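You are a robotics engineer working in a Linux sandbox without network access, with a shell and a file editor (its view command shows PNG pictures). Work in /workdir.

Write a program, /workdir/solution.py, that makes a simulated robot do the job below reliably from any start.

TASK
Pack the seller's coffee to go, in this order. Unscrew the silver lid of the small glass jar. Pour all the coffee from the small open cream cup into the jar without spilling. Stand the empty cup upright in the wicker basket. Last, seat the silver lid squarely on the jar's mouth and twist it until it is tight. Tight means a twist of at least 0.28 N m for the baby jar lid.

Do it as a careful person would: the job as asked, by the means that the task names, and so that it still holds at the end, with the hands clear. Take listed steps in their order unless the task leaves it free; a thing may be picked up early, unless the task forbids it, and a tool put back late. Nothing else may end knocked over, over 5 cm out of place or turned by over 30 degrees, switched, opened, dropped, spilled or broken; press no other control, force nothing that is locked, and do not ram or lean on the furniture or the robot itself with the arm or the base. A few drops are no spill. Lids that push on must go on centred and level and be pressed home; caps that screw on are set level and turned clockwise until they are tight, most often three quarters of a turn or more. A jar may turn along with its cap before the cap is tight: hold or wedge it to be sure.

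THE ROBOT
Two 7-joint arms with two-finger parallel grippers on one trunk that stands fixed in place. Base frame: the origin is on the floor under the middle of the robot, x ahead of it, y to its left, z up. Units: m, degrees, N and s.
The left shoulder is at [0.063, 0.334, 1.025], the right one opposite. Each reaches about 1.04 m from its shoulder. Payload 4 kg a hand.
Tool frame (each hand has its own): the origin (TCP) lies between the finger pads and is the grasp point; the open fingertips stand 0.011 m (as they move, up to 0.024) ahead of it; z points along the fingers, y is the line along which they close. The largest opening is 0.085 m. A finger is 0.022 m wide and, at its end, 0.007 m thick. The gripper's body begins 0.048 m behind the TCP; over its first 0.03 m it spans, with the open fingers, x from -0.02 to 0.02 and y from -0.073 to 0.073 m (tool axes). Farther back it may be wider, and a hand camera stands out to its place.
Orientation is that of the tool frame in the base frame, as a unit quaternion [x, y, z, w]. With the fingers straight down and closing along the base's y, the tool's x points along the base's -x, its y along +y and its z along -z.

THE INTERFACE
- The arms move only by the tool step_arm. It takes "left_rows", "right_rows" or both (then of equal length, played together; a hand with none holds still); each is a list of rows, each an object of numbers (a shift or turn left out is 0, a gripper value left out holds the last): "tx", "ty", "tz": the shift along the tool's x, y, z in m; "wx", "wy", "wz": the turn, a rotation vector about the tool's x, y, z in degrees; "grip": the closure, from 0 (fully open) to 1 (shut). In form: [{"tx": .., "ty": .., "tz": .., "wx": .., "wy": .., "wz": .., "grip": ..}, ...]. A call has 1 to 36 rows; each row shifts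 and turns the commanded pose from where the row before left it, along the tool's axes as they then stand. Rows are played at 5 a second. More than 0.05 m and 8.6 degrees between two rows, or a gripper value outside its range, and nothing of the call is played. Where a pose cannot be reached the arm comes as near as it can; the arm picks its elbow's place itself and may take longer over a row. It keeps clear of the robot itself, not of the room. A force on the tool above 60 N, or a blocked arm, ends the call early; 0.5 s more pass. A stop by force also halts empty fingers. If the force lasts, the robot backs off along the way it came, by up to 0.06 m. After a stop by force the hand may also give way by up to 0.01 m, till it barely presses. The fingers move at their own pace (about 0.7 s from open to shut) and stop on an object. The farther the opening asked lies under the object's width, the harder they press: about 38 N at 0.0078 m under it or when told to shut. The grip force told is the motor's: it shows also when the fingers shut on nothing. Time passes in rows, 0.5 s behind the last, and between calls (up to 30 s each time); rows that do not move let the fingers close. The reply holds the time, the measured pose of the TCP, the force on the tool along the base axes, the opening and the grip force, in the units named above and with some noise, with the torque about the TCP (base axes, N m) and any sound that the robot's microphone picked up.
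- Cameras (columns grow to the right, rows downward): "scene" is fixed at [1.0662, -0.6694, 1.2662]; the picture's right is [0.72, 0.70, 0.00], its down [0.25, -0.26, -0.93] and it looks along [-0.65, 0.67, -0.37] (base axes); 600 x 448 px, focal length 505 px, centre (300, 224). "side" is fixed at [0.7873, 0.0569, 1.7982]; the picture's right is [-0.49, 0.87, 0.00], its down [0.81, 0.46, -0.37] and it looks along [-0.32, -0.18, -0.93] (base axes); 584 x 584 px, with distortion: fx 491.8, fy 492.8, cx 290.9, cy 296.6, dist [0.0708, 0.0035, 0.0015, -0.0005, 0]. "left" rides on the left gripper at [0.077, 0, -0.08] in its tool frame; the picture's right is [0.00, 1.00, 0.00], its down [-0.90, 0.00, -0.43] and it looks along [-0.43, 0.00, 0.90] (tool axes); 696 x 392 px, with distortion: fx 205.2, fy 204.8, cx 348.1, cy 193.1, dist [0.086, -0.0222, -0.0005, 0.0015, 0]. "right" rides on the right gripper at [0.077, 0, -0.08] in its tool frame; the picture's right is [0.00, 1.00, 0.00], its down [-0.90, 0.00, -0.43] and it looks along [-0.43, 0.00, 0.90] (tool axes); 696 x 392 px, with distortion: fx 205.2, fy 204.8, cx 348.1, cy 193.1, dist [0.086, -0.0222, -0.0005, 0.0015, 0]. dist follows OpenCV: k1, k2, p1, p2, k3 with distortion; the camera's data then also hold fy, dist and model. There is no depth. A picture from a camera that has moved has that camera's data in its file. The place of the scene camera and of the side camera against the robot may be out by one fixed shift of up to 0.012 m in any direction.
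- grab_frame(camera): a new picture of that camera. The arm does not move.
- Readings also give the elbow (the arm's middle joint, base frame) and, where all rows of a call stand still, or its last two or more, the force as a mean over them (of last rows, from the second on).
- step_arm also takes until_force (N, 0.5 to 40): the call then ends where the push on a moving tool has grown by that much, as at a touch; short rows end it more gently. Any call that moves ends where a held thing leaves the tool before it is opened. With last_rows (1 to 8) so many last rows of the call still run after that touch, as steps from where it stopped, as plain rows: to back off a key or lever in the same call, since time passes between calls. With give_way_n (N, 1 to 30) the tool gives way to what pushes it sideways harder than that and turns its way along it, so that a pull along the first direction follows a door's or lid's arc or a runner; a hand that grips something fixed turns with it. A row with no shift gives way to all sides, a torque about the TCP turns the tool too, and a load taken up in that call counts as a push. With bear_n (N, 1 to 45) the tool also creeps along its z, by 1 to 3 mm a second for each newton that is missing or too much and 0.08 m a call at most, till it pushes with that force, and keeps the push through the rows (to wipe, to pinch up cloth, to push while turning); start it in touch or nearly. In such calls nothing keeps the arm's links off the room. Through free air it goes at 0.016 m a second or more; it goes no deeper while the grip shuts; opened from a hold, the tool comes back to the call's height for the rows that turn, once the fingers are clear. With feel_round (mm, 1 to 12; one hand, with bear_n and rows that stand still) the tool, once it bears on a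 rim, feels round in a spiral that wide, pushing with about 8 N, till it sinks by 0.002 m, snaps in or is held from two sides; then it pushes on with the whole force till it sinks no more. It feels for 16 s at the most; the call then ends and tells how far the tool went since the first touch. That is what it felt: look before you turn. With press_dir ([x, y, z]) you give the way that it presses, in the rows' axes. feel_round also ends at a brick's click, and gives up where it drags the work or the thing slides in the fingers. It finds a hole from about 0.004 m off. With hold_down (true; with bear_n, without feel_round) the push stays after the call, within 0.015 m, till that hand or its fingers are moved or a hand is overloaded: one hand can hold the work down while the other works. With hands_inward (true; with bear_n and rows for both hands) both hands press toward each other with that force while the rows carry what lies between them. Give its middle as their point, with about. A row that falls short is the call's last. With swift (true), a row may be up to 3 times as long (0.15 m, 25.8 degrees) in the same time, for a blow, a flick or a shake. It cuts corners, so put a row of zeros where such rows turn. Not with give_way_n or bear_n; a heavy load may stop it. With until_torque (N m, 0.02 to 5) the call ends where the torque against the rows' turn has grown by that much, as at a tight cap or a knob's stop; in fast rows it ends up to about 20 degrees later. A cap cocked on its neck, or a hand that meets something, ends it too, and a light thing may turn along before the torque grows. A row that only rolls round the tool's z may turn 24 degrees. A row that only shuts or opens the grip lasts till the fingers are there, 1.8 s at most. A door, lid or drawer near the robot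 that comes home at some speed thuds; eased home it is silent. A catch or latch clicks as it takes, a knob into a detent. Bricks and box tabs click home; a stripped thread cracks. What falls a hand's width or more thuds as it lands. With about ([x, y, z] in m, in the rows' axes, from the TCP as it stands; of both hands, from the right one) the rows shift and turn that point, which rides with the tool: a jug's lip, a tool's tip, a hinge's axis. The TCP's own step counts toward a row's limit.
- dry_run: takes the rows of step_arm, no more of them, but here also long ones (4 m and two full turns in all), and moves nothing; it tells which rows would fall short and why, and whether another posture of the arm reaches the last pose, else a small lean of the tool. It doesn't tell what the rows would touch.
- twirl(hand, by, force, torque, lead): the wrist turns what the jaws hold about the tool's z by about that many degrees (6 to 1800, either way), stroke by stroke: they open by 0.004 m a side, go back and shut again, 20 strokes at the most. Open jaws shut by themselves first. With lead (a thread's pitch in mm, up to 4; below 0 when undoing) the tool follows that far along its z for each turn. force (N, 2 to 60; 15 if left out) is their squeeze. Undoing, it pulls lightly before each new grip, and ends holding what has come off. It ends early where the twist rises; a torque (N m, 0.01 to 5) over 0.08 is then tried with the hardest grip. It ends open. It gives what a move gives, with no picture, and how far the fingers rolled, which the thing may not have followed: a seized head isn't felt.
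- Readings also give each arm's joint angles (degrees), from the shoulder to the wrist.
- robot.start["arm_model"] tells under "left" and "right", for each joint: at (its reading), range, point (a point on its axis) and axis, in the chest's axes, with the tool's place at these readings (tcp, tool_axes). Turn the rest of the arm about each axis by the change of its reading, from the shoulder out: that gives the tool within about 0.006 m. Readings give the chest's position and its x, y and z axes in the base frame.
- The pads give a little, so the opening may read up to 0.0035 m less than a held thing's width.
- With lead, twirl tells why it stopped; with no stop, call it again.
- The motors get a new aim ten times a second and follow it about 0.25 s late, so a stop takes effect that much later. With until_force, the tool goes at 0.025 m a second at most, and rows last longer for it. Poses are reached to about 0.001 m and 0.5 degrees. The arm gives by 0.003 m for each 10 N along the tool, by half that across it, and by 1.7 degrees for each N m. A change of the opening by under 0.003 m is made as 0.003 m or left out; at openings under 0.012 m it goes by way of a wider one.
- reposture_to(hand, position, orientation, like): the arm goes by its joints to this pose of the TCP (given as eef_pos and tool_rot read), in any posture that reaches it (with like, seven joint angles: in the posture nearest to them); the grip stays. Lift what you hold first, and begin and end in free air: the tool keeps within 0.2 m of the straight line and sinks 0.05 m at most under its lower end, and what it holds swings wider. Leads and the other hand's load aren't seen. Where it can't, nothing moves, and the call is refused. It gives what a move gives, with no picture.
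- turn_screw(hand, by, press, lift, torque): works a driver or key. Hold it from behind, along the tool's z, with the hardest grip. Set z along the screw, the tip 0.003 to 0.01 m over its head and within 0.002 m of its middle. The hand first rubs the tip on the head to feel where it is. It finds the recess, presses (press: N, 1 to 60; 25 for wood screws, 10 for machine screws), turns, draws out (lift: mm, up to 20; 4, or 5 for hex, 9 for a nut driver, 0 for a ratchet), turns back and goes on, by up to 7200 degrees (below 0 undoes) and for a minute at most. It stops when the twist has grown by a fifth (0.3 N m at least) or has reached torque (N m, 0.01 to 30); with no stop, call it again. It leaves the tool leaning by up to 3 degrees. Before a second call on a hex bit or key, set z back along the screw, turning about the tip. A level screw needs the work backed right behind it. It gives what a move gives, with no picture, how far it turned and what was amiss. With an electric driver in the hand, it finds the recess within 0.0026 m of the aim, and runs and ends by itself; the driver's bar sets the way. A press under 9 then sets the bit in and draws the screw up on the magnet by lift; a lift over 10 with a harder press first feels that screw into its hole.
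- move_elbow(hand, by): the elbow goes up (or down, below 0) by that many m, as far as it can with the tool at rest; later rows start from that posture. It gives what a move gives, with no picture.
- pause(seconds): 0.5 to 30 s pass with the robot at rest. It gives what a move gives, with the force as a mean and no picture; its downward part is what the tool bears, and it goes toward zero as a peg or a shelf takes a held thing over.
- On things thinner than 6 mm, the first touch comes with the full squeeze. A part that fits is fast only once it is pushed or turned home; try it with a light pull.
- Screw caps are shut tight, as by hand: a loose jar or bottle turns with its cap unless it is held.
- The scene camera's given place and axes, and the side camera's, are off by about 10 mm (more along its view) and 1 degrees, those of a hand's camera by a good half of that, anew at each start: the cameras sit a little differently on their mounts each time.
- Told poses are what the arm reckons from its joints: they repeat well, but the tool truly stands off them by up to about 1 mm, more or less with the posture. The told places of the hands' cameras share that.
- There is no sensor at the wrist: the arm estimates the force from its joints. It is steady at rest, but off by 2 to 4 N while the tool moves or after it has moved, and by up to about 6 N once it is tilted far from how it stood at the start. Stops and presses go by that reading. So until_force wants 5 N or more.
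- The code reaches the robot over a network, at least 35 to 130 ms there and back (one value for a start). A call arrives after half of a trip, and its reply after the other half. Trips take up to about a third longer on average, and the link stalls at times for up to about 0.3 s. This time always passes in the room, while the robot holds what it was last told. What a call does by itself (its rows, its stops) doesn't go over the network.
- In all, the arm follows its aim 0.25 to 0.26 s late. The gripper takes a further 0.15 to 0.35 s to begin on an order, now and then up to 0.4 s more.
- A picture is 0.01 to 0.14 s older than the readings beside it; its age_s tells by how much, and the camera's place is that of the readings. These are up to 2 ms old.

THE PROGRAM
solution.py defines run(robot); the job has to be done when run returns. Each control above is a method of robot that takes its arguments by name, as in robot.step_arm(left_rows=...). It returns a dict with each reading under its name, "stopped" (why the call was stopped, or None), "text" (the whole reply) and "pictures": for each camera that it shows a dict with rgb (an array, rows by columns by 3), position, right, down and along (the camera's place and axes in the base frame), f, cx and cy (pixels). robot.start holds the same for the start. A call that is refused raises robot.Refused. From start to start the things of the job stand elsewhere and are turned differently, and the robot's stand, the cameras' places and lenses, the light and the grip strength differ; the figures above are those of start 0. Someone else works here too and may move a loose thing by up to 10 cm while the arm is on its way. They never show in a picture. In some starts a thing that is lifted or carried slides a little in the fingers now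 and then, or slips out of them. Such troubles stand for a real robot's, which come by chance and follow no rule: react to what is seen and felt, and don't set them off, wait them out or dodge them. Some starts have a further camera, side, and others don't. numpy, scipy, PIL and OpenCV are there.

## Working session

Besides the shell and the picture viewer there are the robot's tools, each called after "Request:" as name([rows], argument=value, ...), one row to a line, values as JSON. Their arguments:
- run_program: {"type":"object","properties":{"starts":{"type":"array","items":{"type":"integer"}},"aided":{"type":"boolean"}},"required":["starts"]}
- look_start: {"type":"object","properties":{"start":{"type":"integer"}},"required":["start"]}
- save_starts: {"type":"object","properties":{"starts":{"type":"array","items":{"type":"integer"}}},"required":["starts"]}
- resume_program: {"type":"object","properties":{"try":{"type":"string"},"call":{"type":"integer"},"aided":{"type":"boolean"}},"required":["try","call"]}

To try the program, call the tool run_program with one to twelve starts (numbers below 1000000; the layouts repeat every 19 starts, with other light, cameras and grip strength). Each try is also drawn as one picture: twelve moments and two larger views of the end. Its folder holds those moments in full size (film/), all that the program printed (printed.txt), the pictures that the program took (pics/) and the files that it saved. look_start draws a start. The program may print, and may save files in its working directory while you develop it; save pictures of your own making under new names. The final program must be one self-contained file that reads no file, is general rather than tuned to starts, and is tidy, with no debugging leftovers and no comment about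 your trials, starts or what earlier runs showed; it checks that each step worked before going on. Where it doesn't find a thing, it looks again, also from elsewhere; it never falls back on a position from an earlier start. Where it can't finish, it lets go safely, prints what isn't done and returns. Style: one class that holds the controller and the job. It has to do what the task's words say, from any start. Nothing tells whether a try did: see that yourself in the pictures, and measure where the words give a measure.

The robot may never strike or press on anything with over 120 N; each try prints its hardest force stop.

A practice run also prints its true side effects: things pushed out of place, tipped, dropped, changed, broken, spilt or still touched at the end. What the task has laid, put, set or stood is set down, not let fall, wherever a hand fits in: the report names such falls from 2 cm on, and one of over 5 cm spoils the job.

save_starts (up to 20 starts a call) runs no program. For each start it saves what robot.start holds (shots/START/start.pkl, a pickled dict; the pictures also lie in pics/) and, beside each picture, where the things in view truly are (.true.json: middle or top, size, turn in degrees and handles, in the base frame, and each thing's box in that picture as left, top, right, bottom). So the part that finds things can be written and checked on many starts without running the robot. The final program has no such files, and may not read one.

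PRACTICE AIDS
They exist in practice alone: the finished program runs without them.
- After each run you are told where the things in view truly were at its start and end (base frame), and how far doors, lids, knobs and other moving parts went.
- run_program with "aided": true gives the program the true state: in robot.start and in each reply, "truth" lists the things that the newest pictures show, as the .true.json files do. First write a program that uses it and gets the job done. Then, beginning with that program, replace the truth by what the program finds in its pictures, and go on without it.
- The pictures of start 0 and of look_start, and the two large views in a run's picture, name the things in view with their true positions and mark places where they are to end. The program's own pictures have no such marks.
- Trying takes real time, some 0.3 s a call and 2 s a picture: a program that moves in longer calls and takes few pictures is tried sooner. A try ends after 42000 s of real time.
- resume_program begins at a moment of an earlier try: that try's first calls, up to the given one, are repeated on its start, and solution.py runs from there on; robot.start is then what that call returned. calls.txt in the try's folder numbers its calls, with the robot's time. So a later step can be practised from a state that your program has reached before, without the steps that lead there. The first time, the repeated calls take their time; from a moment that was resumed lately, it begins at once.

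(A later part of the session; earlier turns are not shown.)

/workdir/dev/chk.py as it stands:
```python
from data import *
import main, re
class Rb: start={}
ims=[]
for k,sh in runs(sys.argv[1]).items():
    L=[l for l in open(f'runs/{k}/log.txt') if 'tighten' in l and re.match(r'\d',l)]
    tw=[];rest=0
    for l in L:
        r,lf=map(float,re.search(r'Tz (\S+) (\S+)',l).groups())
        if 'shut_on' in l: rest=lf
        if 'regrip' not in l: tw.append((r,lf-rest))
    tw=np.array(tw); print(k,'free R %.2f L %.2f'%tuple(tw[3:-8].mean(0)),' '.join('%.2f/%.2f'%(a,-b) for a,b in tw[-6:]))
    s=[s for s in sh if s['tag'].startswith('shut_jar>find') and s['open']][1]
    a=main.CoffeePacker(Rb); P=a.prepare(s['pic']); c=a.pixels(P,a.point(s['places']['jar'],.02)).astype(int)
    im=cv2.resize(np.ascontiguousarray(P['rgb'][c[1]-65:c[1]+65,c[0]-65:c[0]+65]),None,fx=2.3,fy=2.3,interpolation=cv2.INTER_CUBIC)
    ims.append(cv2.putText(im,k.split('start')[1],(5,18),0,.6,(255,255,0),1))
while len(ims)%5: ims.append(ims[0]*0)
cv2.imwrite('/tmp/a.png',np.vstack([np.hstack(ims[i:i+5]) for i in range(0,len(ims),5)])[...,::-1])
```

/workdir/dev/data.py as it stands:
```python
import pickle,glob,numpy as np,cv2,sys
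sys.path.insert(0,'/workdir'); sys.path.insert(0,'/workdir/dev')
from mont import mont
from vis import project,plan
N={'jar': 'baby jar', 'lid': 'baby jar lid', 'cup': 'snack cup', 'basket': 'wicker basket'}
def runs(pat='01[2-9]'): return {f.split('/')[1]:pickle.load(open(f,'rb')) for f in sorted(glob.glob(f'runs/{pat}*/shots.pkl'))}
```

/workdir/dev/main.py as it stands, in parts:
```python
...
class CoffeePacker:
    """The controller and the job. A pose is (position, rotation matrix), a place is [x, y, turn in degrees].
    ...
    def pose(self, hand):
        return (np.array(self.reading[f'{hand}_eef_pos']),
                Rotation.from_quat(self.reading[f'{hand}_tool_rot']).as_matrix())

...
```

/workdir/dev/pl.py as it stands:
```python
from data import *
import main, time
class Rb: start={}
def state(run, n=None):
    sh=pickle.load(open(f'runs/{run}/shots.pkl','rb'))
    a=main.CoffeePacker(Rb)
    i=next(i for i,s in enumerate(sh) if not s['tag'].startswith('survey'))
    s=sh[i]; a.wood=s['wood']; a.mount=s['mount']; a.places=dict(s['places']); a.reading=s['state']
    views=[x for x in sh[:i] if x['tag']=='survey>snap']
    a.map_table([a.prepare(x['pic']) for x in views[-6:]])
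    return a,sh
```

Request:
run_program(starts=[92,93,94,95,96,97], aided=true)

```text
start 92: the program ran to its end; ended at 454 s after 255 calls; force stops 0; side effects: none; picture: runs/021_start92/film.png
truly, at the start (base frame, m): baby jar middle [0.63, -0.15, 0.831], turned 180.0 degrees; snack cup middle [0.554, -0.418, 0.826], turned -93.0 degrees; wicker basket top [0.551, 0.328, 0.807], turned -99.0 degrees; wicker basket middle [0.551, 0.328, 0.841], turned -99.0 degrees; baby jar lid middle [0.63, -0.15, 0.858], turned 180.0 degrees; scale power switch middle [0.764, 0.052, 0.822], slid to 0.0 (shut 0.0, open 0.008); coin middle [0.76, 0.15, 0.801], turned 180.0 degrees
truly, at the end (base frame, m): baby jar middle [0.63, -0.151, 0.831], turned 180.0 degrees; snack cup middle [0.512, 0.378, 0.833], turned -2.0 degrees; wicker basket top [0.538, 0.334, 0.807], turned -97.0 degrees; baby jar lid middle [0.63, -0.151, 0.858], turned -126.0 degrees; pepper-labeled shaker flap middle [0.766, -0.178, 0.865], turned to -0.0 degrees (shut 0.0, open 120.0); salt-labeled shaker flap middle [0.77, -0.267, 0.865], turned to -0.0 degrees (shut 0.0, open 120.0); pepper-labeled shaker top middle [0.79, -0.18, 0.858], turned 175.0 degrees; pepper-labeled shaker middle [0.79, -0.18, 0.83], turned 175.0 degrees; kitchen scale tare button middle [0.764, -0.07, 0.819], slid to -0.0 (shut 0.0, open 0.002); salt-labeled shaker top middle [0.79, -0.265, 0.858], turned -176.0 degrees; salt-labeled shaker middle [0.79, -0.265, 0.83], turned -176.0 degrees; scale power switch middle [0.764, 0.052, 0.822], slid to 0.0 (shut 0.0, open 0.008); kitchen scale middle [0.85, -0.015, 0.809], turned -90.0 degrees; serving bowl middle [0.81, -0.415, 0.83], turned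 180.0 degrees; coin middle [0.76, 0.15, 0.801], turned 180.0 degrees; dial middle [0.99, -0.17, 0.848], turned to 0.0 degrees (shut 0.0, open 355.0)
truly, parts that move: scale power switch slides from 0 (shut) to 8 (open) mm: 0 at the start, 0 to 0 on the way, 0 at the end; salt-labeled shaker flap turns from 0 (shut) to 120 (open) degrees: -0 at the start, -0 to -0 on the way, -0 at the end; pepper-labeled shaker flap turns from 0 (shut) to 120 (open) degrees: -0 at the start, -0 to -0 on the way, -0 at the end; kitchen scale tare button slides from 0 (shut) to 2 (open) mm: -0 at the start, -0 to -0 on the way, -0 at the end; dial turns from 0 (shut) to 355 (open) degrees: 0 at the start, 0 to 0 on the way, 0 at the end
faults ['basket', 'drop_lid3', 'hold1', 'pour', 'take_lid']
LIE hold1 for 0 looks [0.067 0.003 0.   ] call 19
MOVED jar [ 0.699 -0.148  0.   ] [ 0.631 -0.151  0.   ] call 21 unscrew>hold_jar>hold_jar>expect
Trouble: the jar was moved.
  at call 21
LIE pour for 1 looks [0.055 0.008 0.   ] call 85
MOVED jar [ 0.686 -0.144  0.   ] [ 0.631 -0.152  0.   ] call 93 pour
LIE basket for 1 looks [-0.035  0.049  0.   ] call 105
LIE take_lid for 0 looks [-0.049 -0.003  0.   ] call 136
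MOVED lid [ 0.583 -0.296  0.   ] [ 0.632 -0.294  0.   ] call 139 shut_jar>take>take
DROP drop_lid3 6 13 call 149
Trouble: the lid slipped out of the fingers.
  at call 150
turn 276
The coffee is packed.
t=454 255 l1/2 l1/2 c1/1 c0/0 c1/0 c2/4 l2/1 l2/1 l2/1

start 93: the program ran to its end; ended at 439 s after 238 calls; force stops 0; side effects: none; picture: runs/021_start93/film.png
truly, at the start (base frame, m): baby jar middle [0.63, -0.15, 0.831], turned 180.0 degrees; snack cup middle [0.573, -0.385, 0.826], turned 49.0 degrees; wicker basket top [0.586, 0.099, 0.807], turned 102.0 degrees; wicker basket middle [0.586, 0.099, 0.841], turned 102.0 degrees; baby jar lid middle [0.63, -0.15, 0.858], turned 180.0 degrees; scale power switch middle [0.764, 0.052, 0.822], slid to 0.0 (shut 0.0, open 0.008); coin middle [0.76, 0.15, 0.801], turned 180.0 degrees
truly, at the end (base frame, m): baby jar middle [0.631, -0.148, 0.831], turned -176.0 degrees; snack cup middle [0.556, 0.123, 0.833], turned 104.0 degrees; wicker basket top [0.585, 0.108, 0.807], turned 107.0 degrees; baby jar lid middle [0.631, -0.148, 0.858], turned -130.0 degrees; pepper-labeled shaker flap middle [0.766, -0.178, 0.865], turned to -0.0 degrees (shut 0.0, open 120.0); salt-labeled shaker flap middle [0.77, -0.267, 0.865], turned to -0.0 degrees (shut 0.0, open 120.0); pepper-labeled shaker top middle [0.79, -0.18, 0.858], turned 175.0 degrees; pepper-labeled shaker middle [0.79, -0.18, 0.83], turned 175.0 degrees; kitchen scale tare button middle [0.764, -0.07, 0.819], slid to -0.0 (shut 0.0, open 0.002); salt-labeled shaker top middle [0.79, -0.265, 0.858], turned -176.0 degrees; salt-labeled shaker middle [0.79, -0.265, 0.83], turned -176.0 degrees; wicker basket middle [0.585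, 0.108, 0.841], turned 107.0 degrees; scale power switch middle [0.764, 0.052, 0.822], slid to 0.0 (shut 0.0, open 0.008); kitchen scale middle [0.85, -0.015, 0.809], turned -90.0 degrees; serving bowl middle [0.81, -0.415, 0.83], turned 180.0 degrees; coin middle [0.76, 0.15, 0.801], turned 180.0 degrees
truly, parts that move: scale power switch slides from 0 (shut) to 8 (open) mm: 0 at the start, 0 to 0 on the way, 0 at the end; salt-labeled shaker flap turns from 0 (shut) to 120 (open) degrees: -0 at the start, -0 to -0 on the way, -0 at the end; pepper-labeled shaker flap turns from 0 (shut) to 120 (open) degrees: -0 at the start, -0 to -0 on the way, -0 at the end; kitchen scale tare button slides from 0 (shut) to 2 (open) mm: -0 at the start, -0 to -0 on the way, -0 at the end; dial turns from 0 (shut) to 355 (open) degrees: 0 at the start, 0 to 0 on the way, 0 at the end
faults ['basket', 'hold1', 'hold2', 'pour', 'take_cup', 'take_lid']
LIE hold1 for 0 looks [0.015 0.05  0.   ] call 19
MOVED jar [ 0.646 -0.1    0.   ] [ 0.631 -0.15   0.   ] call 21 unscrew>hold_jar>hold_jar>expect
Trouble: the jar was moved.
  at call 21
LIE take_cup for 0 looks [0.033 0.026 0.   ] call 74
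MOVED cup [ 0.607 -0.359 48.653] [ 0.574 -0.385 49.416] call 77 pour>take>take
LIE pour for 0 looks [ 0.035 -0.082  0.   ] call 88
MOVED jar [ 0.666 -0.23   0.   ] [ 0.631 -0.149  0.   ] call 91 pour
LIE basket for 1 looks [-0.046  0.016  0.   ] call 103
LIE hold2 for 1 looks [ 0.067 -0.066  0.   ] call 123
MOVED jar [ 0.698 -0.215  0.   ] [ 0.631 -0.149  0.   ] call 128 shut_jar>hold_jar>hold_jar>expect
Trouble: the jar was moved.
  at call 128
LIE take_lid for 1 looks [-0.059  0.056  0.   ] call 156
MOVED lid [ 0.576 -0.433  0.   ] [ 0.635 -0.489  0.   ] call 161 shut_jar>take>take
181 shut_jar>seat_lid the right tool went since the first touch: [-0.0003, -0.0016, -0.0001]
turn 276
The coffee is packed.
t=439 238 l1/1 l3/3 c0/1 c1/2 c0/2 c0/1 l2/3 l3/2 l2/1

start 94: the program ran to its end; ended at 429 s after 241 calls; force stops 0; side effects: none; picture: runs/021_start94/film.png
truly, at the start (base frame, m): baby jar middle [0.68, -0.05, 0.831], turned 180.0 degrees; snack cup middle [0.717, -0.236, 0.826], turned -143.0 degrees; wicker basket top [0.619, 0.305, 0.807], turned -112.0 degrees; wicker basket middle [0.619, 0.305, 0.841], turned -112.0 degrees; baby jar lid middle [0.68, -0.05, 0.858], turned 180.0 degrees
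truly, at the end (base frame, m): baby jar middle [0.678, -0.052, 0.831], turned -176.0 degrees; snack cup middle [0.62, 0.309, 0.833], turned -130.0 degrees; wicker basket top [0.619, 0.305, 0.807], turned -112.0 degrees; baby jar lid middle [0.678, -0.052, 0.858], turned -129.0 degrees; pepper-labeled shaker flap middle [0.816, -0.078, 0.865], turned to -0.0 degrees (shut 0.0, open 120.0); salt-labeled shaker flap middle [0.82, -0.166, 0.865], turned to -0.0 degrees (shut 0.0, open 120.0); pepper-labeled shaker top middle [0.84, -0.08, 0.858], turned 175.0 degrees; pepper-labeled shaker middle [0.84, -0.08, 0.83], turned 175.0 degrees; kitchen scale tare button middle [0.814, 0.03, 0.819], slid to -0.0 (shut 0.0, open 0.002); salt-labeled shaker top middle [0.84, -0.165, 0.858], turned -176.0 degrees; salt-labeled shaker middle [0.84, -0.165, 0.83], turned -176.0 degrees; scale power switch middle [0.814, 0.152, 0.822], slid to 0.0 (shut 0.0, open 0.008); kitchen scale middle [0.9, 0.085, 0.809], turned -90.0 degrees; serving bowl middle [0.86, -0.315, 0.83], turned 180.0 degrees; coin middle [0.81, 0.25, 0.801], turned -180.0 degrees; wicker basket middle [0.619, 0.305, 0.841], turned -112.0 degrees
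truly, parts that move: salt-labeled shaker flap turns from 0 (shut) to 120 (open) degrees: -0 at the start, -0 to -0 on the way, -0 at the end; pepper-labeled shaker flap turns from 0 (shut) to 120 (open) degrees: -0 at the start, -0 to -0 on the way, -0 at the end; kitchen scale tare button slides from 0 (shut) to 2 (open) mm: -0 at the start, -0 to -0 on the way, -0 at the end; scale power switch slides from 0 (shut) to 8 (open) mm: 0 at the start, 0 to 0 on the way, 0 at the end; dial turns from 0 (shut) to 355 (open) degrees: 0 at the start, 0 to 0 on the way, 0 at the end; spray bottle trigger turns from 0 (shut) to 20 (open) degrees: -0 at the start, -0 to -0 on the way, -0 at the end
faults ['basket', 'hold1', 'hold2', 'pour', 'take_cup', 'take_lid']
LIE hold1 for 1 looks [-0.063  0.064  0.   ] call 19
MOVED jar [0.618 0.015 0.   ] [ 0.681 -0.05   0.   ] call 24 unscrew>hold_jar>hold_jar>expect
Trouble: the jar was moved.
  at call 24
LIE take_cup for 0 looks [-0.039 -0.011  0.   ] call 79
MOVED cup [ 0.678 -0.248 37.195] [ 0.717 -0.236 37.16 ] call 82 pour>take>take
LIE pour for 0 looks [-0.058 -0.007  0.   ] call 93
MOVED jar [ 0.622 -0.057  0.   ] [ 0.679 -0.049  0.   ] call 96 pour
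LIE basket for 0 looks [ 0.026 -0.086  0.   ] call 109
LIE hold2 for 1 looks [0.03 0.02 0.  ] call 131
Trouble: there is no room to hold the jar.
  at call 131
LIE take_lid for 2 looks [-0.033  0.015  0.   ] call 157
MOVED lid [ 0.587 -0.295  0.   ] [ 0.62  -0.309  0.   ] call 164 shut_jar>take>take
184 shut_jar>seat_lid the right tool went since the first touch: [-0.0015, -0.0029, -0.0093] / stopped in row 4 (right hand): it san
turn 276
234 shut_jar>open right hand out of reach, approached as far as the arm can: row 1 (row 1: the arm can't take that pose from thi
The coffee is packed.
t=428 241 l1/2 l0/0 c2/8 c1/7 c2/7 c3/5 l1/1 l2/3 l2/3

start 95: the program ran to its end; ended at 510 s after 296 calls; force stops 0; side effects: none; picture: runs/021_start95/film.png
truly, at the start (base frame, m): baby jar middle [0.63, -0.15, 0.831], turned 180.0 degrees; snack cup middle [0.696, -0.38, 0.826], turned 164.0 degrees; wicker basket top [0.549, 0.137, 0.807], turned -104.0 degrees; wicker basket middle [0.549, 0.137, 0.841], turned -104.0 degrees; baby jar lid middle [0.63, -0.15, 0.858], turned 180.0 degrees; scale power switch middle [0.764, 0.052, 0.822], slid to 0.0 (shut 0.0, open 0.008); coin middle [0.76, 0.15, 0.801], turned 180.0 degrees; kitchen scale tare button middle [0.764, -0.07, 0.819], slid to -0.0 (shut 0.0, open 0.002)
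truly, at the end (base frame, m): baby jar middle [0.628, -0.152, 0.831], turned -176.0 degrees; snack cup middle [0.544, 0.128, 0.833], turned -102.0 degrees; wicker basket top [0.549, 0.137, 0.807], turned -104.0 degrees; baby jar lid middle [0.628, -0.152, 0.858], turned 171.0 degrees; pepper-labeled shaker flap middle [0.766, -0.178, 0.865], turned to -0.0 degrees (shut 0.0, open 120.0); salt-labeled shaker flap middle [0.77, -0.267, 0.865], turned to -0.0 degrees (shut 0.0, open 120.0); pepper-labeled shaker top middle [0.79, -0.18, 0.858], turned 175.0 degrees; pepper-labeled shaker middle [0.79, -0.18, 0.83], turned 175.0 degrees; kitchen scale tare button middle [0.764, -0.07, 0.819], slid to -0.0 (shut 0.0, open 0.002); salt-labeled shaker top middle [0.79, -0.265, 0.858], turned -176.0 degrees; salt-labeled shaker middle [0.79, -0.265, 0.83], turned -176.0 degrees; scale power switch middle [0.764, 0.052, 0.822], slid to 0.0 (shut 0.0, open 0.008); wicker basket middle [0.549, 0.137, 0.841], turned -104.0 degrees; kitchen scale middle [0.85, -0.015, 0.809], turned -90.0 degrees; serving bowl middle [0.81, -0.415, 0.83], turned 180.0 degrees; coin middle [0.76, 0.15, 0.801], turned 180.0 degrees
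truly, parts that move: scale power switch slides from 0 (shut) to 8 (open) mm: 0 at the start, 0 to 0 on the way, 0 at the end; kitchen scale tare button slides from 0 (shut) to 2 (open) mm: -0 at the start, -0 to -0 on the way, -0 at the end; salt-labeled shaker flap turns from 0 (shut) to 120 (open) degrees: -0 at the start, -0 to -0 on the way, -0 at the end; pepper-labeled shaker flap turns from 0 (shut) to 120 (open) degrees: -0 at the start, -0 to -0 on the way, -0 at the end; dial turns from 0 (shut) to 355 (open) degrees: 0 at the start, 0 to 0 on the way, 0 at the end
faults ['drop_cup1', 'drop_lid1', 'drop_lid2']
DROP drop_lid1 4 11 call 50
Trouble: the lid slipped out of the fingers.
  at call 51
DROP drop_cup1 2 13 call 76
Trouble: the right hand fell short of its goal.
  at call 77
DROP drop_lid2 12 20 call 165
Trouble: the lid slipped out of the fingers.
  at call 166
turn 280
The coffee is packed.
t=510 296 l1/1 c5/0 c9/4 c0/0 c2/2 c2/2 c4/1 l0/0 l4/1 l2/2 l2/0 l1/1 l2/0

start 96: the program ran to its end; ended at 538 s after 295 calls; force stops 0; side effects: none; picture: runs/021_start96/film.png
truly, at the start (base frame, m): baby jar middle [0.63, -0.1, 0.831], turned 180.0 degrees; snack cup middle [0.533, -0.411, 0.826], turned 49.0 degrees; wicker basket top [0.547, 0.383, 0.807], turned -178.0 degrees; baby jar lid middle [0.63, -0.1, 0.858], turned 180.0 degrees
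truly, at the end (base frame, m): baby jar middle [0.641, -0.11, 0.831], turned 177.0 degrees; snack cup middle [0.552, 0.389, 0.833], turned 132.0 degrees; wicker basket top [0.547, 0.38, 0.807], turned -177.0 degrees; baby jar lid middle [0.641, -0.11, 0.858], turned -113.0 degrees; pepper-labeled shaker flap middle [0.766, -0.128, 0.865], turned to -0.0 degrees (shut 0.0, open 120.0); salt-labeled shaker flap middle [0.77, -0.216, 0.865], turned to -0.0 degrees (shut 0.0, open 120.0); pepper-labeled shaker top middle [0.79, -0.13, 0.858], turned 175.0 degrees; pepper-labeled shaker middle [0.79, -0.13, 0.83], turned 175.0 degrees; salt-labeled shaker top middle [0.79, -0.215, 0.858], turned -176.0 degrees; kitchen scale tare button middle [0.764, -0.02, 0.819], slid to -0.0 (shut 0.0, open 0.002); salt-labeled shaker middle [0.79, -0.215, 0.83], turned -176.0 degrees; scale power switch middle [0.764, 0.102, 0.822], slid to 0.0 (shut 0.0, open 0.008); kitchen scale middle [0.85, 0.035, 0.809], turned -90.0 degrees; serving bowl middle [0.81, -0.365, 0.83], turned 180.0 degrees; coin middle [0.76, 0.2, 0.801], turned -180.0 degrees; dial middle [0.99, -0.12, 0.848], turned to 0.0 degrees (shut 0.0, open 355.0)
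truly, parts that move: salt-labeled shaker flap turns from 0 (shut) to 120 (open) degrees: -0 at the start, -0 to -0 on the way, -0 at the end; pepper-labeled shaker flap turns from 0 (shut) to 120 (open) degrees: -0 at the start, -0 to -0 on the way, -0 at the end; kitchen scale tare button slides from 0 (shut) to 2 (open) mm: -0 at the start, -0 to -0 on the way, -0 at the end; scale power switch slides from 0 (shut) to 8 (open) mm: 0 at the start, 0 to 0 on the way, 0 at the end; dial turns from 0 (shut) to 355 (open) degrees: 0 at the start, 0 to 0 on the way, 0 at the end; spray bottle trigger turns from 0 (shut) to 20 (open) degrees: -0 at the start, -0 to -0 on the way, -0 at the end
faults ['basket', 'hold1', 'hold2', 'pour', 'take_cup', 'take_lid']
LIE hold1 for 2 looks [ 0.055 -0.027  0.   ] call 19
MOVED jar [ 0.686 -0.128  0.   ] [ 0.642 -0.111  0.   ] call 26 unscrew>hold_jar>hold_jar>expect
Trouble: the jar was moved.
  at call 26
LIE take_cup for 2 looks [-0.031 -0.086  0.   ] call 82
MOVED cup [ 0.502 -0.498 48.631] [ 0.533 -0.412 49.995] call 92 pour>take>take
LIE pour for 1 looks [0.    0.069 0.   ] call 103
MOVED jar [ 0.642 -0.041  0.   ] [ 0.64 -0.11  0.  ] call 108 pour
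LIE basket for 1 looks [-0.011 -0.072  0.   ] call 120
Trouble: the right hand was stopped: stopped in row 11 (right hand): the force on the tool changed by as much as was asked; the commanded pose now lies on the row's line, as far along as the tool got.
  at call 127
LIE hold2 for 2 looks [-0.061 -0.017  0.   ] call 179
MOVED jar [ 0.58  -0.127  0.   ] [ 0.641 -0.111  0.   ] call 186 shut_jar>hold_jar>hold_jar>expect
Trouble: the jar was moved.
  at call 186
LIE take_lid for 1 looks [-0.029 -0.015  0.   ] call 215
MOVED lid [ 0.612 -0.265  0.   ] [ 0.64 -0.25  0.  ] call 220 shut_jar>take>take
turn 276
The coffee is packed.
t=538 295 l2/1 l1/0 c0/1 c3/2 c4/4 c4/5 c4/6 c4/6 c1/1 l1/2 l3/2 l3/2

start 97: the program ran to its end; ended at 360 s after 223 calls; force stops 0; side effects: none; picture: runs/021_start97/film.png
truly, at the start (base frame, m): baby jar middle [0.63, -0.15, 0.831], turned 180.0 degrees; snack cup middle [0.495, -0.339, 0.826], turned 112.0 degrees; wicker basket top [0.568, 0.055, 0.807], turned 92.0 degrees; wicker basket middle [0.568, 0.055, 0.841], turned 92.0 degrees; baby jar lid middle [0.63, -0.15, 0.858], turned 180.0 degrees
truly, at the end (base frame, m): baby jar middle [0.629, -0.152, 0.831], turned -176.0 degrees; snack cup middle [0.564, 0.057, 0.833], turned -98.0 degrees; wicker basket top [0.568, 0.055, 0.807], turned 92.0 degrees; pepper-labeled shaker flap middle [0.766, -0.178, 0.865], turned to -0.0 degrees (shut 0.0, open 120.0); salt-labeled shaker flap middle [0.77, -0.267, 0.865], turned to -0.0 degrees (shut 0.0, open 120.0); pepper-labeled shaker top middle [0.79, -0.18, 0.858], turned 175.0 degrees; pepper-labeled shaker middle [0.79, -0.18, 0.83], turned 175.0 degrees; kitchen scale tare button middle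 [0.764, -0.07, 0.819], slid to -0.0 (shut 0.0, open 0.002); salt-labeled shaker top middle [0.79, -0.265, 0.858], turned -176.0 degrees; wicker basket middle [0.568, 0.055, 0.841], turned 92.0 degrees; salt-labeled shaker middle [0.79, -0.265, 0.83], turned -176.0 degrees; baby jar lid middle [0.849, -0.23, 0.807], turned -39.0 degrees; scale power switch middle [0.764, 0.052, 0.822], slid to 0.0 (shut 0.0, open 0.008); kitchen scale middle [0.85, -0.015, 0.809], turned -90.0 degrees; serving bowl middle [0.81, -0.416, 0.83], turned 180.0 degrees; coin middle [0.76, 0.15, 0.801], turned 180.0 degrees
truly, parts that move: salt-labeled shaker flap turns from 0 (shut) to 120 (open) degrees: -0 at the start, -0 to -0 on the way, -0 at the end; pepper-labeled shaker flap turns from 0 (shut) to 120 (open) degrees: -0 at the start, -0 to -0 on the way, -0 at the end; kitchen scale tare button slides from 0 (shut) to 2 (open) mm: -0 at the start, -0 to -0 on the way, -0 at the end; scale power switch slides from 0 (shut) to 8 (open) mm: 0 at the start, 0 to 0 on the way, 0 at the end; dial turns from 0 (shut) to 355 (open) degrees: 0 at the start, 0 to 0 on the way, 0 at the end
faults ['drop_cup1', 'drop_lid1', 'drop_lid2']
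DROP drop_lid1 5 11 call 50
Trouble: the lid slipped out of the fingers.
  at call 51
Trouble: the lid is nowhere to be seen.
  at call 76
DROP drop_cup1 2 13 call 99
Trouble: the right hand fell short of its goal.
  at call 100
Trouble: there is no room to take the lid.
  at call 165
Trouble: there is no room to take the lid.
  at call 179
Trouble: there is no room to take the lid.
  at call 193
Trouble: there is no room to take the lid.
  at call 207
Trouble: there is no room to take the lid.
  at call 221
Not done: screwing the lid on tight.
t=360 223 l1/0 c6/1 c6/1 c0/1 c1/2 c1/0 c1/3
```

```bash
cd /workdir && awk -v a=170 -v b=186 '/^[0-9]+ /{n=$1} n>=a && n<=b' runs/021_start93/log.txt | grep -v '^     see' | sed 's/q \[[^]]*\]//; s/shut_jar>//' | cut -c1-150; echo; grep -h "^22[89] \|^23[0-9] " runs/021_start94/log.txt | cut -c1-420; python3 dev/chk.py 021_start9[2-6]
```

```text
170 314.4 take>take r [0.6342, -0.4894, 0.821]  F [-0.2, -0.9, 2.6] Tz 0.17 0.33 w 0.0763 0.1 
171 316.4 take>take>shut_on r [0.6343, -0.4894, 0.8218]  F [-0.2, -0.9, 2.6] Tz 0.17 0.33 w 0.0576 41.5 
173 319.7 take>take>glide r [0.6348, -0.4893, 0.9066]  F [-1.8, -0.3, -1.1] Tz -0.19 0.34 w 0.0576 42.0 
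      TRUE baby jar lid [0.634, -0.489, 0.892] 95.0 0
   in hand lid 174 [-0.7  0.3  1.6] tilt 3.1
175 324.5 seat_lid>glide r [0.6305, -0.1475, 0.9056]  F [1.5, -2.7, 0.5] Tz -0.07 0.28 w 0.0576 42.3 
      TRUE baby jar lid [0.631, -0.147, 0.891] 140.0 3
   in hand lid 176 [ 1.6  1.3 -1.9] tilt 1.9
177 326.1 seat_lid>glide r [0.6302, -0.1468, 0.8926]  F [0.7, -0.3, 0.9] Tz 0.08 0.27 w 0.0576 41.8 
      TRUE baby jar lid [0.63, -0.147, 0.879] 141.0 2
   in hand lid 178 [ 0.9  1.4 -1.7] tilt 1.5
179 327.5 seat_lid>glide r [0.6312, -0.1465, 0.8872]  F [-0.2, 0.0, 2.0] Tz 0.13 0.29 w 0.0576 41.7 
      TRUE baby jar lid [0.631, -0.147, 0.873] 141.0 2
180 330.1 seat_lid r [0.6318, -0.1457, 0.8834]  F [-0.4, -0.1, 1.9] Tz 0.24 0.27 w 0.0576 41.6 stopped in row 10 (right hand): the force on the tool c
      TRUE baby jar lid [0.631, -0.146, 0.869] 140.0 1
181 348.1 seat_lid r [0.6311, -0.1487, 0.8749]  F [-0.5, 5.3, 6.6] Tz 0.1 0.14 w 0.0576 42.4 the right tool went since the first touch: [-0.0003, -0.0
      TRUE baby jar lid [0.63, -0.149, 0.861] 140.0 0
182 349.7 tighten>tighten>regrip_lid>open r [0.631, -0.149, 0.8751]  F [-0.3, 3.5, 0.8] Tz 0.11 0.52 w 0.0728 0.1 
      TRUE baby jar [0.632, -0.147, 0.831] -177.0 0
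      TRUE baby jar lid [0.631, -0.147, 0.861] 140.0 0
183 350.5 tighten>tighten>regrip_lid r [0.6308, -0.15, 0.8676]  F [0.8, 0.4, 2.8] Tz 0.06 0.54 w 0.0728 0.1 
184 351.3 tighten>tighten>regrip_lid r [0.6325, -0.1475, 0.8745]  F [-1.0, -0.9, 0.0] Tz -0.02 0.52 w 0.0728 0.1 
185 353.3 tighten>tighten>regrip_lid>shut_on r [0.6323, -0.1473, 0.8753]  F [0.3, -1.2, 0.5] Tz -0.17 0.53 w 0.0576 41.6 
186 354.7 tighten>tighten r [0.6324, -0.1474, 0.8752]  F [-1.8, 0.2, 1.0] Tz 0.03 0.52 w 0.0576 41.7 

228 404.9 shut_jar>tighten>tighten r [0.6785, -0.0515, 0.8712] q [30, 61, 18, 39, -16, 82, 4] F [1.3, -1.7, -1.8] Tz 0.22 -0.09 w 0.0571 32.6 
229 406.3 shut_jar>tighten>tighten r [0.6787, -0.0517, 0.8711] q [30, 61, 20, 38, -17, 82, -4] F [0.1, -2.4, -0.5] Tz 0.45 -0.32 w 0.0571 32.5 
230 407.7 shut_jar>tighten>tighten r [0.6786, -0.0517, 0.871] q [30, 61, 21, 39, -18, 82, -11] F [1.9, -0.9, -0.9] Tz 0.59 -0.45 w 0.0571 32.6 
231 409.1 shut_jar>tighten>tighten r [0.6785, -0.0518, 0.871] q [30, 61, 21, 39, -18, 82, -14] F [0.6, -1.4, -1.3] Tz 0.59 -0.67 w 0.0571 32.7 
232 410.5 shut_jar>tighten>tighten r [0.6788, -0.0512, 0.871] q [31, 62, 22, 38, -19, 83, -18] F [-0.6, -1.9, -1.2] Tz 0.6 -0.66 w 0.0571 33.0 
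233 411.9 shut_jar>tighten>tighten r [0.6787, -0.0519, 0.871] q [31, 62, 22, 38, -19, 83, -21] F [0.3, -2.6, -1.1] Tz 1.27 -1.15 w 0.0571 32.9 
234 414.1 shut_jar>open r [0.679, -0.052, 0.871] q [30, 62, 22, 38, -19, 83, -20] F [-1.1, 0.9, -1.8] Tz 0.08 0.13 w 0.0721 0.1 right hand out of reach, approached as far as the arm can: row 1 (row 1: the arm can't take that pose from this posture; short by 0.0 m and 3.0 degrees)
235 415.5 shut_jar>rise r [0.6784, -0.0504, 0.9499] q [29, 60, 22, 25, -19, 96, -22] F [-0.5, 0.2, -0.9] Tz 0.02 0.1 w 0.0721 0.1 
237 417.0 shut_jar>release_jar>open l [0.6754, -0.0505, 0.8253] q [47, 61, 3, 101, -41, -54, 10] F [-2.9, 1.5, 1.4] Tz 0.01 0.08 w 0.0852 0.1 
238 419.8 shut_jar>release_jar l [0.5407, -0.0245, 0.9695] q [58, 36, 2, 123, -56, -56, 18] F [-3.0, 0.7, -0.7] Tz 0.05 0.11 w 0.0852 0.0 
239 426.8 shut_jar>release_jar>park_left>travel l [0.3599, 0.58, 1.1504] q [-44, -6, 5, 98, -13, 66, 32] F [0.9, 0.8, 1.4] Tz 0.02 0.07 w 0.0852 0.1 
021_start92 free R 0.15 L -0.02 0.23/0.09 0.37/0.27 0.49/0.43 0.68/0.49 0.56/0.53 1.39/1.51
021_start93 free R 0.05 L -0.07 0.05/0.16 0.25/0.25 0.42/0.46 0.66/0.53 0.70/0.51 1.42/1.22
021_start94 free R 0.08 L -0.04 0.22/0.01 0.45/0.24 0.59/0.37 0.59/0.59 0.60/0.58 1.27/1.07
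021_start95 free R 0.08 L -0.07 0.38/0.30 0.37/0.43 0.59/0.49 0.67/0.47 0.73/0.66 0.85/0.82
021_start96 free R 0.06 L -0.03 0.03/0.03 0.26/0.21 0.45/0.34 0.71/0.51 0.52/0.52 1.09/0.91
```

```bash
cd /workdir && cat > /tmp/t.py <<'EOF'
import sys; sys.path.insert(0,'/workdir/dev')
from pl import *
for k,sh in list(runs('02[01]').items())[::3]:
    a=main.CoffeePacker(Rb); D=[]
    for s in sh:
        a.reading=s['state']; p,R=a.pose('right')
        D.append(np.r_[R.T@(np.array(s['pic']['position'])-p)*1e3, np.degrees(R.T@np.array(s['pic']['along']))[:2]])
    D=np.array(D); h=np.array([s['held']=='lid' for s in sh])
    print(k,np.round(np.median(D,0),1),'std',np.round(D.std(0),2)); print(np.round(D[h]-np.median(D,0),1).tolist())
EOF
python3 /tmp/t.py
```

```text
020_start78 [ 77.4   0.2 -79.5 -24.7  -0. ] std [0.3  0.34 0.17 0.04 0.06]
[[-0.4, 0.2, -0.1, 0.0, 0.0], [0.1, 0.2, -0.1, 0.0, -0.1], [0.3, -0.1, 0.1, -0.1, -0.1], [0.3, -0.2, -0.1, -0.0, -0.0], [0.1, -0.2, -0.0, -0.0, 0.1], [-0.1, 0.5, -0.4, 0.1, 0.1], [-0.4, 0.3, -0.4, 0.1, -0.1]]
020_start81 [ 77.3  -0.  -79.6 -24.7   0.1] std [0.23 0.28 0.22 0.06 0.04]
[[0.3, 0.1, -0.0, -0.1, -0.0], [0.1, -0.0, 0.0, 0.0, -0.0], [-0.1, -0.4, -0.0, 0.0, 0.1], [0.0, -0.2, 0.5, -0.1, -0.0], [0.1, -0.1, 0.0, -0.0, -0.0], [0.2, 0.1, -0.2, -0.0, -0.0], [0.1, 0.1, -0.1, -0.1, -0.0]]
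020_start84 [ 77.2  -0.1 -79.6 -24.7   0. ] std [0.21 0.26 0.23 0.04 0.07]
[[0.2, 0.6, -0.3, 0.0, -0.1], [0.1, -0.3, 0.0, -0.0, 0.1], [0.0, 0.1, -0.1, 0.0, 0.0], [-0.1, -0.1, -0.1, -0.0, 0.0], [0.1, -0.1, 0.0, -0.0, 0.0], [-0.2, 0.2, -0.2, 0.1, -0.1], [0.5, 0.3, -0.4, -0.0, -0.1]]
020_start87 [ 76.6   0.4 -79.8 -24.7  -0.1] std [0.36 0.29 0.23 0.05 0.07]
[[0.4, 0.2, 0.2, -0.0, -0.0], [0.8, 0.2, -0.2, -0.0, 0.1], [-0.4, 0.1, 0.1, 0.1, -0.1], [0.5, 0.3, 0.0, -0.1, 0.0], [0.3, 0.3, 0.2, -0.0, 0.0], [-0.3, -0.2, -0.0, 0.1, 0.0], [0.1, -0.3, 0.1, 0.1, -0.1]]
021_start92 [ 77.2   0.1 -79.6 -24.6   0. ] std [0.32 0.34 0.36 0.05 0.06]
[[0.2, 0.1, -0.3, 0.1, -0.0], [-0.3, 0.0, 0.2, 0.0, -0.0], [0.4, 0.0, 0.2, -0.1, -0.0], [0.2, -0.1, -0.2, 0.0, -0.1], [-0.0, 0.0, -0.3, 0.1, -0.0], [0.1, -0.3, -0.1, -0.0, 0.0], [0.1, 0.5, 0.2, -0.0, 0.0], [0.0, 0.1, -0.1, -0.0, 0.0]]
021_start95 [ 76.8   0.5 -79.7 -24.6  -0.1] std [0.37 0.32 0.23 0.06 0.07]
[[-0.3, -0.3, 0.3, 0.1, 0.0], [0.2, 0.3, 0.3, -0.0, 0.0], [0.4, -0.2, 0.1, -0.1, 0.1], [0.4, 0.0, 0.3, -0.1, 0.0], [0.2, 0.1, 0.4, -0.0, 0.0], [-0.3, -0.1, -0.0, 0.0, 0.0], [0.2, 0.3, -0.2, 0.0, -0.1], [-0.2, 0.1, 0.2, 0.0, 0.0], [0.1, 0.1, -0.1, -0.0, 0.0], [-0.8, -0.4, 0.0, 0.1, 0.2], [-0.2, -0.0, 0.2, 0.0, -0.0]]
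```

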